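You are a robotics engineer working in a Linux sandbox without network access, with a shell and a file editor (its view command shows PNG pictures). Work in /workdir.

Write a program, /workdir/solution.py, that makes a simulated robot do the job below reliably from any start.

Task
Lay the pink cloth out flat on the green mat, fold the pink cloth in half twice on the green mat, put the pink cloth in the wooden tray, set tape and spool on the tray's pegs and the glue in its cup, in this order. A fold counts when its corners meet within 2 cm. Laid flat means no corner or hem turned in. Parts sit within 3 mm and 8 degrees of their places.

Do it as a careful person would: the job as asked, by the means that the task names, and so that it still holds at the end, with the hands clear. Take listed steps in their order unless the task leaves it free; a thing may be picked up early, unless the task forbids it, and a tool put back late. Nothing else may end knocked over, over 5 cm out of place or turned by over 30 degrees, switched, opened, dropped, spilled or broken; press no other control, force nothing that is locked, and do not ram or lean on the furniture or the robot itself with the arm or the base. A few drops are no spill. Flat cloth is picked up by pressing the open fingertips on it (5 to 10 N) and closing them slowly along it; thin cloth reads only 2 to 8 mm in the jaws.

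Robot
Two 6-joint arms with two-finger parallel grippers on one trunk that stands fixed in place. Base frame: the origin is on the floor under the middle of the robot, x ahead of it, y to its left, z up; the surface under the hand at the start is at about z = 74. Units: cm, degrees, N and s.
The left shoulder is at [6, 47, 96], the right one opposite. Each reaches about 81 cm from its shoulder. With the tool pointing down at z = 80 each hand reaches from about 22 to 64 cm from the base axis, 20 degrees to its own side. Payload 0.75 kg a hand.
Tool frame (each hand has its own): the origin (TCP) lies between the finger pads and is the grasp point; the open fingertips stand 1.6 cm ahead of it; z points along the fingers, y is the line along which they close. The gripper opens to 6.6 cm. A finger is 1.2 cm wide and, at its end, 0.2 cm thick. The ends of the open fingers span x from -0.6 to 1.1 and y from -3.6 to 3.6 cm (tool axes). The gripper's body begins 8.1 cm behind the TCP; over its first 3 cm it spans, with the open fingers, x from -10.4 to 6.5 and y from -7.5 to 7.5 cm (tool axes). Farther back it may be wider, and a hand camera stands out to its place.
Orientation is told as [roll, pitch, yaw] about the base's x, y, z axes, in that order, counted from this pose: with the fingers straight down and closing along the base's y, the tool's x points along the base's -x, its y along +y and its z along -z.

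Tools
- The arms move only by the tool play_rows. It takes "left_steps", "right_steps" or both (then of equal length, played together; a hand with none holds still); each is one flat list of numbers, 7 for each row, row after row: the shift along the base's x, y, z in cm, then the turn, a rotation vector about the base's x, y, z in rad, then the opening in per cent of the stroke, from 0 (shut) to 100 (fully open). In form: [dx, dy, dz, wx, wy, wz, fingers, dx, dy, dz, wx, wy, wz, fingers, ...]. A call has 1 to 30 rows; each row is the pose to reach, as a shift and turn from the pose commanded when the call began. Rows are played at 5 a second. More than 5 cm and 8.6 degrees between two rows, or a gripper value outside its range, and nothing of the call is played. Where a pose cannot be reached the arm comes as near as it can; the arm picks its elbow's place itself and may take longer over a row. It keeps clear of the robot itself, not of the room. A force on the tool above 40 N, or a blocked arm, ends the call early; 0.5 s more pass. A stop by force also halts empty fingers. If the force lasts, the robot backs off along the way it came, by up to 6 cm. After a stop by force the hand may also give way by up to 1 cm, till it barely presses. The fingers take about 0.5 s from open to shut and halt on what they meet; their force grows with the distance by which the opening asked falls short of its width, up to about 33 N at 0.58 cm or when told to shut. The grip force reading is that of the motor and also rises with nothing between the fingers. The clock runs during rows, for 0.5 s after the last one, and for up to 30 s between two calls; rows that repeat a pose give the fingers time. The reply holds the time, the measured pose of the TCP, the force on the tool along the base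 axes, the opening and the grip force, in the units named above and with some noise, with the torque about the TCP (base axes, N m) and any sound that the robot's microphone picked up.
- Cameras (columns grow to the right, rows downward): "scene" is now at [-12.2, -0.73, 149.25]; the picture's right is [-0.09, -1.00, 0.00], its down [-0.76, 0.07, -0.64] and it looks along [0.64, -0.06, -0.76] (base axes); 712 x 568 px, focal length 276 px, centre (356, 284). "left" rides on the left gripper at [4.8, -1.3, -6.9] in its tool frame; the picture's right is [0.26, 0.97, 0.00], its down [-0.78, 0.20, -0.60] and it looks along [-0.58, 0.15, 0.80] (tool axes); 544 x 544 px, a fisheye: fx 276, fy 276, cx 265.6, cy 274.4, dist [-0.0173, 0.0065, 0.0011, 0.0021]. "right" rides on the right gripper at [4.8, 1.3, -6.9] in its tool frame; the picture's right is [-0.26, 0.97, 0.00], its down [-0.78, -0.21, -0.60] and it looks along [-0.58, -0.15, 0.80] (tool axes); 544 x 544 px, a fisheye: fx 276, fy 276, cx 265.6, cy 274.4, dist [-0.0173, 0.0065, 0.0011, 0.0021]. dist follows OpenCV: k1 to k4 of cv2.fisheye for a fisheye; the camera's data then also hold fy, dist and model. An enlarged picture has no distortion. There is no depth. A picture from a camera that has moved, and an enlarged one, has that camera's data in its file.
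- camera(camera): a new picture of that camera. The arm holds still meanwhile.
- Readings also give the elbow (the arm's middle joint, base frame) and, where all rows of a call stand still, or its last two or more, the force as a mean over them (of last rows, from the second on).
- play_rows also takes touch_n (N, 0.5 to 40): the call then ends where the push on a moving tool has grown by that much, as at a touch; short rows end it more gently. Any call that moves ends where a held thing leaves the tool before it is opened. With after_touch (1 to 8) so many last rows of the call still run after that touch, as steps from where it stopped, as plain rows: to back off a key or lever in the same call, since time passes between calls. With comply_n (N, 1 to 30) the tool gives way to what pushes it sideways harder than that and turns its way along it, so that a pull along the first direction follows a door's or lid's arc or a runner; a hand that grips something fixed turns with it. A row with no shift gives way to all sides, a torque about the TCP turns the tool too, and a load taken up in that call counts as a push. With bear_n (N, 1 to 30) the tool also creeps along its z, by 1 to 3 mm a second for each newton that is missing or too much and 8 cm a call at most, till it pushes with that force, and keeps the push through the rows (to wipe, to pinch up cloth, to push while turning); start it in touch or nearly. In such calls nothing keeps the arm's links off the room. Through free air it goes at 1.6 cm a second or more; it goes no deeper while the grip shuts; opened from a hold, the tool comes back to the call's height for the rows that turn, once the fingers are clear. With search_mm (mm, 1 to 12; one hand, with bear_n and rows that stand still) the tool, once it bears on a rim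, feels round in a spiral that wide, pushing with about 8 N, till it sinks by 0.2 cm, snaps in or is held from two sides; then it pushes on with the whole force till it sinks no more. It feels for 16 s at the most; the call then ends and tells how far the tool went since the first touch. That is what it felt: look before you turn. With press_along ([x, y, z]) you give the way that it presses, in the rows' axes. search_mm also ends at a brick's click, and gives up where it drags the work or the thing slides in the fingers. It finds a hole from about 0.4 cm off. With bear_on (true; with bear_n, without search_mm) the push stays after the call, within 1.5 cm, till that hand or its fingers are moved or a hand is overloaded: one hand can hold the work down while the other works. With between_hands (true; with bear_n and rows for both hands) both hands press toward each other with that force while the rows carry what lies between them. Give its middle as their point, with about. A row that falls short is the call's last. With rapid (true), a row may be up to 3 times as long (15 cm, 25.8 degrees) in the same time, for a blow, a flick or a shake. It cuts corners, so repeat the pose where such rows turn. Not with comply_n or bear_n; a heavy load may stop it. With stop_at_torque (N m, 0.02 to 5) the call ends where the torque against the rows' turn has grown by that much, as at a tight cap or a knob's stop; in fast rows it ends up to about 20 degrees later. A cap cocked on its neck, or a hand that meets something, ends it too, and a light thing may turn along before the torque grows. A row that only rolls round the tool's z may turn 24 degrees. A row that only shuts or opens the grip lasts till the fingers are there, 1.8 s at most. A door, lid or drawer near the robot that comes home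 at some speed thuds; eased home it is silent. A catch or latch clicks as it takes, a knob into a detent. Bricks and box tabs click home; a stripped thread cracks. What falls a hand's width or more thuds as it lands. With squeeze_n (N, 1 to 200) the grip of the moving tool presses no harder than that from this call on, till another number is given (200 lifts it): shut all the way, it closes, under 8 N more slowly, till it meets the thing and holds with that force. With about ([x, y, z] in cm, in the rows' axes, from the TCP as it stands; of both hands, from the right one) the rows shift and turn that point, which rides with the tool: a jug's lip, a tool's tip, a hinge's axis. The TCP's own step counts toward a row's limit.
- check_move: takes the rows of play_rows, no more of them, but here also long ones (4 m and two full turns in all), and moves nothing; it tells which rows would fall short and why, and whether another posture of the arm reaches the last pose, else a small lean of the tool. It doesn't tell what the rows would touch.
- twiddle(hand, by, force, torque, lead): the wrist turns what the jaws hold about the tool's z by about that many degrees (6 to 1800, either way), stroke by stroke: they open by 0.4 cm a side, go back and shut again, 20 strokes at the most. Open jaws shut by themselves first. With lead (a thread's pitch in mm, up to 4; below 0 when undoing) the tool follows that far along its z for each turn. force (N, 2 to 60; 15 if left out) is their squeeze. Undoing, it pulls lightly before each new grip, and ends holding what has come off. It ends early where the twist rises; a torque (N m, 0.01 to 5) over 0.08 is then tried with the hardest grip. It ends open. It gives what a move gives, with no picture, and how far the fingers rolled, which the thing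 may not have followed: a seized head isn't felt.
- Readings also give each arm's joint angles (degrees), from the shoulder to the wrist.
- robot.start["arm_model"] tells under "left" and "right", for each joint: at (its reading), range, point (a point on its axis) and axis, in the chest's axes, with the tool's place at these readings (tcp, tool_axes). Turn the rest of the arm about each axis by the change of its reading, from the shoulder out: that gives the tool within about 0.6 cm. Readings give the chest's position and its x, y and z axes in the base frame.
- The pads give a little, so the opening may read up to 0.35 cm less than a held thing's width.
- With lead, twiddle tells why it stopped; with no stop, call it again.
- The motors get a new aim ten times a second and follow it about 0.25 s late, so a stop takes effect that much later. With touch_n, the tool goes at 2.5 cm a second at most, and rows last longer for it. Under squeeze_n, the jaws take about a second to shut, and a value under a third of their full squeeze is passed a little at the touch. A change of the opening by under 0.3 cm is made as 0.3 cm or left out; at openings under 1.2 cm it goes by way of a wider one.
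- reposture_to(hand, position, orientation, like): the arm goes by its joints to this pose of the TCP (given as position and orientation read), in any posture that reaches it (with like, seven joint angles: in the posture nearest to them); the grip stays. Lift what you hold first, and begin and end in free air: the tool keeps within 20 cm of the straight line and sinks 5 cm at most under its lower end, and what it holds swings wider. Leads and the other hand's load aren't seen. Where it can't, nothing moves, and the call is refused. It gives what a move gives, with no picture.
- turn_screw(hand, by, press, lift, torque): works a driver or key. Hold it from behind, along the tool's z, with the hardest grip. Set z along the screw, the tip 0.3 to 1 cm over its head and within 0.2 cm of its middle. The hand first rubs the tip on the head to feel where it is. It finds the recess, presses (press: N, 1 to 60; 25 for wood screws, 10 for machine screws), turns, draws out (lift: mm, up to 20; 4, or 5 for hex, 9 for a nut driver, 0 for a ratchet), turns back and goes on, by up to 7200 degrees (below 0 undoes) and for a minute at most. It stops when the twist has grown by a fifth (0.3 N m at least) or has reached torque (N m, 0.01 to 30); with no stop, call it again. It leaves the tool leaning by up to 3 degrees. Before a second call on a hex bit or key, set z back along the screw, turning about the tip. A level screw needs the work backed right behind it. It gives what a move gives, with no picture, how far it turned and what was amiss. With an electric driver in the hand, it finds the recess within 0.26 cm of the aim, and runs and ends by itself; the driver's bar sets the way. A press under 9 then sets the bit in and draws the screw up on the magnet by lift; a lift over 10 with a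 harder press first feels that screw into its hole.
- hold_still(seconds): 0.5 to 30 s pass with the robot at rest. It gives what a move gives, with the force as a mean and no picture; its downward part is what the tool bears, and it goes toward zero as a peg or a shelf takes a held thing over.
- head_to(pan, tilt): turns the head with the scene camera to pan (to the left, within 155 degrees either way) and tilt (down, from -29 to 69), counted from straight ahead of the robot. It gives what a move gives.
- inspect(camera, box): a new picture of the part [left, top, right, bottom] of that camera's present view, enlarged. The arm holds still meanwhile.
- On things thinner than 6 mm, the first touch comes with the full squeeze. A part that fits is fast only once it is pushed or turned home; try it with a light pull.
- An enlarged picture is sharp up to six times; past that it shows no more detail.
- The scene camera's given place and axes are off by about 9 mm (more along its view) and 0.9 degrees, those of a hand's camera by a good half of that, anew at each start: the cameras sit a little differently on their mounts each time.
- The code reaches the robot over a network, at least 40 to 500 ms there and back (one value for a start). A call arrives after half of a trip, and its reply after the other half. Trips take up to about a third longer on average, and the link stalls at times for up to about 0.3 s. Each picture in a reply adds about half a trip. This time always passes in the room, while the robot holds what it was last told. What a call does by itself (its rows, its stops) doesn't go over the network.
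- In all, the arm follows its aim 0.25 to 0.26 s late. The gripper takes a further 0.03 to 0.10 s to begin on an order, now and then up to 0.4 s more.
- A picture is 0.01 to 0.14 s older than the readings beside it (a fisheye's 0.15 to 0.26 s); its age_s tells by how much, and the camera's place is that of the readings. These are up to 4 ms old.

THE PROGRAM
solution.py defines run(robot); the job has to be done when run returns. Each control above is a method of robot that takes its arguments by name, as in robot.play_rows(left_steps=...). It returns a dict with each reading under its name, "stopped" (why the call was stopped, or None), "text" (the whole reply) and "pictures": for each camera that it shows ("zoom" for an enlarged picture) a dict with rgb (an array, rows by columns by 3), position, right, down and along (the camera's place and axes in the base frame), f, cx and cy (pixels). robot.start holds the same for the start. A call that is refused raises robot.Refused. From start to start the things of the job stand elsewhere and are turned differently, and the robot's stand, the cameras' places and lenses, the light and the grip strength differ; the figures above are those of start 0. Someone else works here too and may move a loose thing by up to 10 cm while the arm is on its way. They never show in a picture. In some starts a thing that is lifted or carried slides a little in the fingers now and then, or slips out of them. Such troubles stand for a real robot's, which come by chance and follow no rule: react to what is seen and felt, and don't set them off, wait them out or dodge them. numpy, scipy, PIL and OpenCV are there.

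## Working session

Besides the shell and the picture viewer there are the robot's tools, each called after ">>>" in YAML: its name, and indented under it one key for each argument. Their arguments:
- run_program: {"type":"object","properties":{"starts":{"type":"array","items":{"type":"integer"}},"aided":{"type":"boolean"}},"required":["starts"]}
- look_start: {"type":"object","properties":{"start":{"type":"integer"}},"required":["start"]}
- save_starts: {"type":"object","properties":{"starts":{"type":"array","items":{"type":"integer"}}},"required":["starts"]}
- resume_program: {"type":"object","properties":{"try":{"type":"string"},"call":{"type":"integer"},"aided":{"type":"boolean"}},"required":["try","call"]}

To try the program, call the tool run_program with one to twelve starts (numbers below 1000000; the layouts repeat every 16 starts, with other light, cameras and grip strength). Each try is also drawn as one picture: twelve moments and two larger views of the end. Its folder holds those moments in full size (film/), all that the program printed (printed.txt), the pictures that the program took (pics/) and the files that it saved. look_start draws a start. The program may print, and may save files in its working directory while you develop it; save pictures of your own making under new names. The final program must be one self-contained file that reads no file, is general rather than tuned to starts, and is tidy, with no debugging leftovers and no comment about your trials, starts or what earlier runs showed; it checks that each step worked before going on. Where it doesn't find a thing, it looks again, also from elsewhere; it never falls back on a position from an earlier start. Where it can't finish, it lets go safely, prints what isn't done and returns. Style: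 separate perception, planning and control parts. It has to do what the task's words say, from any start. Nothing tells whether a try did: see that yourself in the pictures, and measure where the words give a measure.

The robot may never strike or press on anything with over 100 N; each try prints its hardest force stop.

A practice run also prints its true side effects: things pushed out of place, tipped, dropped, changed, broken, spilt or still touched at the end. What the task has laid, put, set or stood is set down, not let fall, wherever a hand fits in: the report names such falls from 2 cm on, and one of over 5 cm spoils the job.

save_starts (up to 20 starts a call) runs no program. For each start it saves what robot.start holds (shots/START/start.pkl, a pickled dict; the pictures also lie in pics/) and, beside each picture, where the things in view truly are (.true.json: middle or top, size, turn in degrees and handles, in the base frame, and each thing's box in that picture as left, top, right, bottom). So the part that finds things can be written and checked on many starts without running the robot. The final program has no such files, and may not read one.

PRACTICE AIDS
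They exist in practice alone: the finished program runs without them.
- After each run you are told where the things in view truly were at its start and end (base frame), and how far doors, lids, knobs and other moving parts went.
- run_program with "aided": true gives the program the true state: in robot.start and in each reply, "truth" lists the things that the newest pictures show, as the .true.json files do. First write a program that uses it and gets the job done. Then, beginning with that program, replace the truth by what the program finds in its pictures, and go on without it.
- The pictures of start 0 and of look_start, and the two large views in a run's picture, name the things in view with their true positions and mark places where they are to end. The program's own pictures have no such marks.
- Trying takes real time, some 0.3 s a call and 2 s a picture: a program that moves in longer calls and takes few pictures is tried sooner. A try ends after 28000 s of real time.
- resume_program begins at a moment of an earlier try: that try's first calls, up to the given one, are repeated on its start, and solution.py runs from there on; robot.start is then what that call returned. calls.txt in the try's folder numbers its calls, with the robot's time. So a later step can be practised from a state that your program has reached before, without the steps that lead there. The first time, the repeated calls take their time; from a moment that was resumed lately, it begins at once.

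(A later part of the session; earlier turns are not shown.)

```bash
cd /workdir && cat src/60_control.py
```

```text
# ======================================================================== control

class Rig:
    """Moves the hands in true coordinates and takes calibrated pictures."""

    def __init__(self, robot):
        self.robot, self.reply = robot, robot.start
        self.arms = {side: Arm(side, robot.start) for side in SIDES}
        self.lag = {side: np.zeros(6) for side in SIDES}
        self.opening = {side: STROKE for side in SIDES}
        self.empty = {side: 0.0 for side in SIDES}
        self.aim = {}
        for side, arm in self.arms.items():
            p, R = arm.read_pose(robot.start)
            self.aim[side] = Place(p + R @ TIPS, bearing(-R[:, 0]))
        self.scene = self.given_scene = View(robot.start["pictures"]["scene"])
        self.mat = None

    # ---- readings

    def joints(self, side):
        arm = self.arms[side]
        return arm.inverse(*arm.read_pose(self.reply))

    def pose(self, side):
        return self.arms[side].true_pose(self.joints(side))

    def place(self, side):
        return self.aim[side]._replace(p=self.tips(side))

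    def tips(self, side):
        p, R = self.pose(side)
        return p + R @ TIPS

    def width(self, side):
        return self.reply[side + "_width"]

    # ---- pictures

    def scene_view(self, points):
        """An enlarged picture of the scene camera that shows these points."""
        pixels = self.scene.pixels(points)
        size = np.array(self.scene.rgb.shape[1::-1])
        box = np.r_[np.clip(pixels.min(0), 0, size - 20), np.clip(pixels.max(0), 20, size)]
        reply = self.robot.inspect(camera="scene", box=[int(v) for v in box])
        return View(reply["pictures"]["zoom"]).posed(self.scene.p, self.scene.R)

    def table_view(self, centre, half, height=5.0):
        half = np.broadcast_to(half, 2)
        return self.scene_view([at(centre[:2] + half * [i, j], z) for i in (-1, 1) for j in (-1, 1)
                                for z in (TABLE_Z, TABLE_Z + height)])

    def hand_view(self, side, learn=False):
        """A hand camera's picture; with learn, the mat in it also refines the arm's model."""
        arm = self.arms[side]
        view = View(self.robot.camera(camera=side)["pictures"][side])
        if learn:
            guess = arm.corrected(view)
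            located = locate_on_mat(guess, self.mat)
            if located and (len(arm.sightings) < 3 or norm(located.p - guess.p) < 1.0):
                if len(arm.tip_rays) < 5 and self.width(side) > STROKE - 0.1:
                    arm.learn_fingertips(view)
                arm.learn(view, located)
        return arm.corrected(view)

    def find_tray(self, park=True):
        """The tray's frame; it stands to the right of the mat."""
        centre = self.mat.to_base([0.0, -38.0])
        for half in ((28.0, 30.0), (36.0, 42.0)):
            tray = find_tray(self.table_view(centre, half, 10.0), centre)
            if tray is not None:
                return tray
            if park:
                self.go("right", self.rest_place("right").moved([-6.0, -14.0, 6.0]))
        raise Trouble("the tray is not in view")

    # ---- motion

    def _leg(self, starts, ends, speed):
        """Joint readings for the rows of one straight leg, the same number for each hand."""
        turns = {s: self.arms[s].way_round(starts[s], ends[s]) for s in ends}
        size = max(max(norm(ends[s].p - starts[s].p), abs(turns[s]) / 3,
                       norm(np.subtract(ends[s][2:], starts[s][2:])) / 3) for s in ends)
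        count = 2 + int(size / 1.5)
        tracks, effort = {}, np.full(count - 1, 1e-6)
        for side, end in ends.items():
            tracks[side] = self.arms[side].track(starts[side], end, turns[side], count)
            p, R = self.arms[side].forward(tracks[side])
            angles = np.linalg.norm(turn_vector(R[1:] @ R[:-1].transpose(0, 2, 1)), axis=1)
            effort = np.max([effort, np.linalg.norm(np.diff(p, axis=0), axis=1) / speed, np.degrees(angles) / 6.8], 0)
        run = np.r_[0.0, np.cumsum(effort)]
        marks = np.linspace(0.0, run[-1], math.ceil(run[-1]) + 1)
        return {s: np.array([np.interp(marks, run, joint) for joint in t.T]).T for s, t in tracks.items()}

    def _commands(self, side, track):
        """Commanded joints for a track, led ahead of it by each joint's friction band."""
        now = self.joints(side)
        fade = np.clip(1.0 - np.arange(len(track)) / min(len(track) - 1, 6), 0.0, 1.0)[:, None]
        track = track + fade * (now - track[0])
        lags, anchor = [self.lag[side]], now.copy()
        for q in track[1:]:
            moves = np.abs(q - anchor) > 0.001
            lags.append(np.where(moves, np.sign(q - anchor) * Arm.FRICTION, lags[-1]))
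            anchor[moves] = q[moves]
        self.lag[side] = lags[-1]
        return track + np.array(lags)

    def follow(self, paths, speed=3.6, settle=0, opening=None, may_stop=False, **options):
        """Moves one or both hands through lists of places; speed is in cm a row."""
        starts, legs = {side: self.place(side) for side in paths}, []
        for ends in zip(*paths.values()):
            ends = dict(zip(paths, ends))
            legs.append(self._leg(starts, ends, speed))
            starts = ends
        poses = {}
        for side in paths:
            track = np.vstack([legs[0][side][:1]] + [leg[side][1:] for leg in legs])
            poses[side] = self._commands(side, track)
            self.aim[side] = starts[side]
            if opening is not None:
                self.opening[side] = opening
        while self._too_long(poses).any():
            gaps = np.nonzero(self._too_long(poses))[0]
            poses = {s: np.insert(q, gaps + 1, (q[gaps] + q[gaps + 1]) / 2, 0) for s, q in poses.items()}
        poses = {s: self.arms[s].forward(np.vstack([q] + [q[-1:]] * settle)) for s, q in poses.items()}
        count = len(next(iter(poses.values()))[0]) - 1
        bounds = np.linspace(0, count, math.ceil(count / 30) + 1).round().astype(int)
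        for first, last in zip(bounds[:-1], bounds[1:]):
            rows = {side: np.c_[p[first + 1:last + 1] - p[first], turn_vector(R[first + 1:last + 1] @ R[first].T),
                                np.full(last - first, self.opening[side])] for side, (p, R) in poses.items()}
            stopped = self.play(rows, **options)
            if stopped:
                for side in paths:
                    self.lag[side] = np.zeros(6)
                    self.aim[side] = self.place(side)._replace(heading=bearing(self.pose(side)[1][:, 1]) - 90.0)
                if may_stop:
                    return stopped
                raise Trouble(stopped)
        return None

    def _too_long(self, commands):
        long = False
        for side, q in commands.items():
            p, R = self.arms[side].forward(q)
            turns = np.linalg.norm(turn_vector(R[1:] @ R[:-1].transpose(0, 2, 1)), axis=1)
            long = long | (np.linalg.norm(np.diff(p, axis=0), axis=1) > 4.9) | (np.degrees(turns) > 8.4)
        return long

    def play(self, rows, **options):
        """Plays rows whose last column is the opening in cm; returns why it stopped, if it did."""
        scale = [1, 1, 1, 1, 1, 1, 100.0 / STROKE]
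        steps = {side + "_steps": [round(float(v), 5) for v in (np.asarray(r) * scale).ravel()]
                 for side, r in rows.items()}
        self.reply = self.robot.play_rows(**steps, **options)
        return self.reply["stopped"]

    def go(self, side, *places, **options):
        return self.follow({side: places}, **options)

    def reach(self, side, place, tolerance, tries=3, speed=2.0):
        """Goes to a place and corrects until the hand is there."""
        for _ in range(tries):
            if norm(self.tips(side) - place.p) < tolerance:
                break
            self.go(side, place, settle=1, speed=speed)

    def home_in(self, side, place, tolerance):
        """Comes down to a place the same way each time, so that the joints' friction repeats, till it is met."""
        back = 0.8 * toward(self.arms[side].azimuth(place.p) + 140.0)
        via = place.moved(at(back, 1.0))._replace(roll=place.roll + 1.5)
        for _ in range(4):
            self.go(side, via, place, speed=0.7, settle=1)
            if norm(self.tips(side) - place.p) < tolerance:
                break

    def sink(self, side, depth, **options):
        """Goes slowly straight down, with no allowance for joints that turn round."""
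        depths = np.linspace(0.0, depth, 2 + int(depth / 0.2))[1:]
        return self.play({side: [[0, 0, -d, 0, 0, 0, self.opening[side]] for d in depths]}, **options)

    def fingers(self, sides, *openings, **options):
        """Works the fingers through these openings while the hands stand still."""
        for side in sides:
            self.opening[side] = openings[-1]
        return self.play({side: [[0, 0, 0, 0, 0, 0, w] for w in openings] for side in sides}, **options)

    def rest_place(self, side):
        p = at(self.arms[side].shoulder[:2] + 27.0 * toward(-SIGN[side] * 8.0), 102.0)
        return Place(p, self.arms[side].azimuth(p))

    def park(self, *sides):
        """Lifts open hands and takes them out of the scene camera's way."""
        raised = {s: self.place(s).at_height(max(self.tips(s)[2], 86.0)) for s in sides}
        self.follow({s: [raised[s], self.rest_place(s)] for s in sides})

    def look_closely(self, spots):
        """Pictures of the hand cameras, each from where it sees its spot clear of the fingers."""
        paths = {}
        for side, spot in spots.items():
            above = spot.moved(self.arms[side].rotation(spot.moved(9.0 * UP)) @ [-3.5, 0.0, -9.5])
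            now = self.place(side)
            level = max(above.p[2], TABLE_Z + 12.0)
            paths[side] = [now.at_height(max(now.p[2], level)), above.at_height(level + 1.0), above]
        self.follow(paths, opening=STROKE, settle=2)
        return {side: self.hand_view(side, learn=True) for side in spots}

    def clear_of_fingers(self, side, view, points):
        """Which points a hand's camera sees well, on its own side of the fingertips."""
        p, R = self.pose(side)
        normal = np.cross(R[:, 1], p + R @ [TIP_CORNER_X + 0.4, 0.0, TIP_AHEAD] - view.p)
        rays = points - view.p
        ahead = rays @ view.R[:, 2] / np.linalg.norm(rays, axis=-1)
        return (rays @ normal * (normal @ R[:, 0]) > 0) & (ahead > math.cos(0.92))

    def press(self, slides, force, opening=None):
        """Presses the fingertips on the table; then the hands slide along it while the fingers go to this opening."""
        steps = 2 if max(map(norm, slides.values())) < 0.1 else 7
        shares = np.r_[np.zeros(12), np.linspace(0.0, 1.0, steps + 1)[1:], np.ones(2 if steps > 2 else 0)]
        rows = {}
        for side, slide in slides.items():
            before = self.opening[side]
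            self.opening[side] = before if opening is None else opening
            widths = before + shares * (self.opening[side] - before)
            rows[side] = np.c_[np.outer(shares, slide), np.zeros((len(shares), 4)), widths]
        return self.play(rows, bear_n=force, press_along=[0, 0, -1])

    def pinch(self, pinches, force=6.0, exact=False):
        """Presses the open fingertips on the cloth and shuts them along it.

        With exact, the hands first set down again until the fingertips stand just where they should.
        """
        above = {}
        for side, pinch in pinches.items():
            radial = pinch.middle - self.arms[side].shoulder[:2]
            drift = unit(radial) * np.interp(norm(radial), (30.0, 48.0), (0.0, 0.35))
            above[side] = pinch.place.moved(at(-drift, 0.6))
            self.opening[side] = pinch.width
        for _ in range(4):
            self.follow({s: [p.moved(3.0 * UP), p] for s, p in above.items()}, speed=2.0, settle=1)
            if not exact:
                for side, place in above.items():
                    self.reach(side, place, 0.4, tries=1)
                break
            self.press({side: np.zeros(2) for side in above}, force)
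            misses = {side: (self.tips(side) - pinches[side].place.p)[:2] for side in above}
            above = {side: place.moved(at(-0.85 * misses[side], 0.0)) for side, place in above.items()
                     if norm(misses[side]) > 0.45 or abs(misses[side] @ toward(place.heading + 90.0)) > 0.15}
            if not above:
                break
        self.press({side: pinch.slide for side, pinch in pinches.items()}, force, 0.0)

    def holds(self, side):
        return self.opening[side] == 0.0 and self.width(side) > self.empty[side] + 0.105

    def let_go_safely(self):
        """Lowers what the hands hold until it is borne, opens them and takes them away."""
        try:
            for side in SIDES:
                if self.holds(side):
                    self.go(side, self.place(side).at_height(TABLE_Z + 1.5), speed=1.0, touch_n=8.0, may_stop=True)
            self.fingers(SIDES, STROKE)
            self.park(*SIDES)
        except (Trouble, self.robot.Refused) as trouble:
            print("could not take the hands away:", trouble)

    # ---- calibration

    def calibrate(self):
        """Ties the scene camera and both arms to the mat, whose lines give true poses."""
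        self.follow({side: [self.rest_place(side)] for side in SIDES}, opening=0.0, settle=3)
        self.empty = {side: self.width(side) for side in SIDES}
        self.scene = self.given_scene = View(self.robot.camera(camera="scene")["pictures"]["scene"])
        mat = find_mat(self.scene)
        if mat is None:
            raise Trouble("the mat is not in view")
        view = self.table_view(mat.origin, MAT_HALF + 4.0, 0.0)
        mat = find_mat(view) or mat
        fit = fit_grid(view, mat.yaw, rough=False)
        if fit is not None:
            R, phase, height = fit
            view = view.posed(at(view.p, MAT_Z + height), turn("z", mat.yaw) @ R)
            mat = mat._replace(origin=(find_mat(view) or mat).origin)
            mat = mat._replace(origin=mat.to_base(wrap(mat.to_local(view.p) - phase, 2.0)))
            self.scene = self.scene.posed(view.p, view.R)
        self.mat = mat
        near = ((-15, 16, 86, 0), (-14, 17, 82, 55), (6, 17, 83, -10), (-3, 4, 84, -35))
        turns = {"left": (0, 1, 2, 3), "right": (3, 2, 1, 0)}
        for step in range(4):
            paths = {}
            for side in SIDES:
                x, y, z, spin = near[turns[side][step]]
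                p = at(mat.to_base([x, SIGN[side] * y]), z)
                paths[side] = [Place(p, self.arms[side].azimuth(p) + SIGN[side] * spin)]
            self.follow(paths, opening=STROKE, settle=2)
            for side in SIDES:
                self.hand_view(side, learn=True)
        if min(len(arm.sightings) for arm in self.arms.values()) < 2:
            raise Trouble("the hand cameras do not see the mat")
```

```bash
cd /workdir && cat src/70_spread.py
```

```text
# ======================================================================== the job: cloth

class ClothHands:
    """Finds the cloth, pinches it up and lets go of it."""

    def __init__(self, rig):
        self.rig = rig
        self.grips = {}

    def holding(self):
        return [side for side in SIDES if self.rig.holds(side)]

    def look(self):
        """The cloth's outline; where it is missing or cut off, the free hands leave and the view widens."""
        rig, centre = self.rig, np.array([47.0, 12.0])
        outline = find_cloth(rig.table_view(centre, (27.0, 48.0)), centre, 60.0)
        if outline is None or np.abs(outline.points - centre)[:, 1].max() > 47.0:
            rig.park(*[side for side in SIDES if side not in self.holding()])
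            outline = find_cloth(rig.table_view(centre * [1, 0], (40.0, 75.0)), centre * [1, 0], 75.0)
        if outline is None:
            raise Trouble("the cloth is not in view")
        return outline

    def look_closely(self, outline, spots):
        """For each hand, the outline with the part about its spot as that hand's camera sees it."""
        views = self.rig.look_closely(spots)
        return {side: refine_cloth(outline, view, lambda p: self.rig.clear_of_fingers(side, view, p))
                for side, view in views.items()}

    def release(self, *sides, park=True):
        if sides:
            self.rig.fingers(sides, ALONG_HEMS.width)
            if park:
                self.rig.park(*sides)

    def put_down(self):
        """Lowers whatever the hands still hold, and lets go of it."""
        rig, held = self.rig, self.holding()
        if any(rig.tips(side)[2] > MAT_Z + 5.0 for side in held):
            rig.follow({side: [rig.place(side).at_height(MAT_Z + 4.0)] for side in held}, may_stop=True)
        self.release(*SIDES)

    def lift(self, sides, height):
        """Lifts hands that have just shut on the cloth; tells whether they all hold it."""
        rig = self.rig
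        rig.follow({side: [rig.place(side).moved(height * UP)] for side in sides}, speed=1.5, may_stop=True)
        return all(rig.holds(side) for side in sides)


class Pair:
    """Two grips on the cloth, which move like the ends of one bar so that the cloth is never twisted.

    The bar's way is the bearing from the right hand to the left one.
    """

    def __init__(self, rig):
        self.rig = rig
        left, right = (rig.tips(side)[:2] for side in SIDES)
        self.middle, self.way, self.span = (left + right) / 2, bearing(left - right), norm(left - right)
        self.headings = {side: rig.aim[side].heading - self.way for side in SIDES}
        self.tilts = {side: 0.0 for side in SIDES}
        self.square = 90.0 + rig.mat.yaw

    def has_ahead(self, outline):
        """Whether the cloth lies on the bar's right, which is ahead once the bar is square."""
        return cross2(toward(self.way), outline.points.mean(0) - self.middle) < 0

    def places(self, middle, height, way=None, lean=(0.0, 0.0)):
        """The hands' places; lean is the level direction, in degrees long, in which the fingers are rolled."""
        way = self.square if way is None else way
        places = {}
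        for side in SIDES:
            heading = self.headings[side] + way
            p = at(middle + SIGN[side] * toward(way) * self.span / 2, MAT_Z + height)
            places[side] = self.rig.arms[side].allowed(Place(p, heading, self.tilts[side], toward(heading + 90.0) @ lean))
        return places

    def follow(self, *steps, **options):
        self.rig.follow({side: [step[side] for step in steps] for side in SIDES}, **options)

    def hang(self, middle, height):
        """Lifts the cloth clear of the table and turns the bar square to the mat."""
        turning = wrap(self.square - self.way)
        steps = [self.places(self.middle + u * (middle - self.middle), np.interp(u, (0, 1), (12.0, height)),
                             self.way + u * turning) for u in (0.35, 0.7, 1.0)]
        self.follow({side: self.rig.place(side).moved(7.0 * UP) for side in SIDES}, *steps, settle=1)

    def stretch(self, most):
        """Draws the hands apart until the cloth between them is taut, or this long."""
        rig = self.rig
        for side in 3 * SIDES:
            before = self.span
            if before > most - 1.0:
                break
            rig.fingers([side], *[0.0] * 10, bear_n=2.0, press_along=[0, SIGN[side], 0])
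            self.span = norm(rig.tips("left") - rig.tips("right"))
            if self.span - before < 1.2:
                self.span -= 0.8
                break
        self.span = min(self.span, most)

    def lay(self, start, top, end):
        """Lowers the hanging cloth along a slope, so that it trails behind the hands."""
        back = unit(start - end)
        self.follow(self.places(start, top), settle=4)
        self.follow(self.places(start - 2.0 * back, top - 3.5), self.places(end + 10.0 * back, 6.5),
                    self.places(end, 2.5), speed=2.5)


class Spreader(ClothHands):
    """Opens the cloth out by hanging it from corners and laying it down as a trail."""

    def __init__(self, rig):
        super().__init__(rig)
        self.misses = 0          # pinches in a row that caught nothing
        self.trails = 0          # lays from one hand since the last fresh start
        self.relays = 0          # lays from a hem since the last fresh start
        self.near_misses = 0     # lays that left the cloth nearly flat
        self.held_hem = None     # the bearing that the hem held last faces

    def run(self):
        """Works on the cloth until it lies flat on the mat; returns how it lies."""
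        self.rig.park(*SIDES)
        for _ in range(45):
            try:
                held = self.holding()
                if len(held) == 1:
                    self.open_from_corner(held[0])
                elif held:
                    self.put_down()
                else:
                    sheet = Sheet(self.look(), self.rig.mat)
                    if self.is_flat(sheet):
                        return sheet
                    self.work_on(sheet.outline)
            except Trouble as trouble:
                print("spreading:", trouble)
                if len(self.holding()) == 1:
                    self.release(OTHER[self.holding()[0]])
                else:
                    self.put_down()
        raise Trouble("the cloth does not lie flat")

    def is_flat(self, sheet):
        """Every pinch leaves a crease, so that small flaws count for less after several lays."""
        flaw, limit = sheet.flaw_as_open(), min(1.0 + 0.12 * self.near_misses, 1.5)
        self.near_misses += flaw < 2.0
        return flaw < limit and sheet.extent < MAT_HALF

    def work_on(self, outline):
        hems = share_hems(outline, self.rig.arms, self.held_hem)
        if hems and self.misses < 3 and self.relays < 4:
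            self.lay_from_hem(outline, hems[self.misses // 2 % len(hems)])
        else:
            self.relays, self.trails, self.held_hem = 0, 0, None
            corners = heap_corners(outline)
            side = "left" if corners[0].xy[1] > 0 else "right"
            self.take_one_of(side, outline, corners, [ALONG_HEMS])

    def take(self, outline, corners, style):
        """Pinches up these corners, one a hand, where the hands' cameras find them; tells whether all are held."""
        arms = self.rig.arms
        pinches = {side: plan_pinch(arms[side], corner, style) for side, corner in corners.items()}
        spots = {side: pinches[side].place._replace(p=at(c.xy + c.inward, MAT_Z)) for side, c in corners.items()}
        for side, close in self.look_closely(outline, spots).items():
            corner = close and close.corner_like(corners[side])
            if not corner:
                return False
            pinches[side] = plan_pinch(arms[side], corner, style) or pinches[side]
        self.rig.pinch(pinches)
        self.grips.update(pinches)
        return self.lift(pinches, 2.5)

    def take_one_of(self, side, outline, corners, styles):
        """Tries the corner and the style whose turn it is; after a miss the hand is taken away."""
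        options = [(c, style) for c in corners for style in styles if plan_pinch(self.rig.arms[side], c, style)]
        if options:
            corner, style = options[self.misses % len(options)]
            if self.take(outline, {side: corner}, style):
                self.misses = 0
                return True
        self.misses += 1
        self.release(side)
        return False

    def trail(self, side):
        """Hangs the cloth from one hand and lays it down behind that hand."""
        rig, sign = self.rig, SIGN[side]
        top, low = np.array([27.0, -sign * 13.0, 121.0]), np.array([62.0, sign * 20.0, MAT_Z + 3.0])
        heading = bearing(top - low) + self.grips[side].swing
        top, low = (rig.arms[side].allowed(Place(p, heading)) for p in (top, low))
        rig.go(side, rig.place(side).at_height(max(rig.tips(side)[2], 100.0)), top, settle=3)
        rig.go(side, low.moved(at(3.0 * unit((top.p - low.p)[:2]), 0.5)), low, speed=3.0)
        self.trails += 1

    def open_from_corner(self, keeper):
        """From one grip: a short trail passes its tip to the other hand, a long one leads to a whole hem."""
        rig, picker = self.rig, OTHER[keeper]
        self.trail(keeper)
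        outline, grip = self.look(), rig.tips(keeper)[:2]
        tip = outline.farthest(lambda p: np.linalg.norm(p - grip, axis=1))
        if outline.depth(grip) < -12.0:
            self.release(keeper)
        elif norm(tip.xy - grip) < (CLOTH + 2.5, CLOTH - 1.0, CLOTH - 5.0)[min(self.trails, 3) - 1]:
            self.release(keeper)
            self.take_one_of(picker, outline, [tip], [AT_TIP, ALONG_HEMS])
        else:
            outline = self.join(picker, outline, lambda o: shoulders(o, grip, SIGN[keeper]), [ACROSS_EDGE])
            self.lay_from_side(keeper, outline)

    def join(self, picker, outline, find, styles):
        """The free hand takes one of the corners that find picks; returns the outline it was taken from."""
        self.misses = 0
        while not self.take_one_of(picker, outline, find(outline), styles):
            if self.misses > 2:
                self.release(*SIDES)
                raise Trouble("the second hand found no hold")
            outline = self.look()
        return outline

    def lay_from_side(self, keeper, outline):
        """Lays the cloth from a corner and a point on a far hem, which bares the corner next to the held one."""
        rig, picker, pair = self.rig, OTHER[keeper], Pair(self.rig)
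        if not pair.has_ahead(outline):
            y = 1.5 + SIGN[keeper] * (14.5 - pair.span / 2)
            pair.hang(np.array([30.0, y]), CLOTH + 3.0)
            pair.lay(np.array([26.0, y]), CLOTH + 3.0, np.array([64.0, y]))
            outline, grip, other = self.look(), rig.tips(keeper)[:2], rig.tips(picker)[:2]
            if any(ends["left"].xy[0] + ends["right"].xy[0] < 2 * (grip[0] - 22.0) for ends in share_hems(outline, rig.arms)):
                self.held_hem = 0.0
                self.release(*SIDES)
                return
            self.release(picker, park=False)
            outline = self.join(picker, outline, lambda o: trailing_corners(o, grip, other), [AT_TIP, ALONG_HEMS])
        self.lay_flat(outline)

    def lay_from_hem(self, outline, ends):
        if self.take(outline, ends, AT_TIP):
            self.misses, self.relays = 0, self.relays + 1
            self.lay_flat(outline)
        else:
            self.misses += 1
            self.release(*SIDES)

    def lay_flat(self, outline):
        """Lays the cloth from one whole hem onto its place; the corners are let go while the hands draw outward."""
        rig, pair = self.rig, Pair(self.rig)
        ahead = 1.0 if pair.has_ahead(outline) else -1.0
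        trail, middle = ahead * toward(rig.mat.yaw), spot_on_mat(rig.mat, (45.5, -2.0), CLOTH / 2)
        insets = np.array([self.grips[side].inset for side in SIDES])
        top = CLOTH - insets.min() + 2.5
        pair.headings = {side: self.grips[side].swing - ahead * (90.0 + SIGN[side] * 45.0) for side in SIDES}
        pair.hang(middle, top + 0.5)
        pair.stretch(CLOTH - insets.sum() + 0.5)
        start = np.array([74.0, middle[1] + 3.0] if ahead > 0 else [24.0, middle[1]])
        pair.lay(start, top, middle - trail * (CLOTH / 2 - insets.mean()))
        outward = {side: at(3.0 * (SIGN[side] * toward(pair.square) - trail), 0.0) for side in SIDES}
        pair.follow({side: rig.place(side).moved(outward[side]) for side in SIDES}, speed=1.1, opening=4.0)
        rig.park(*SIDES)
        self.held_hem = bearing(-trail)
```

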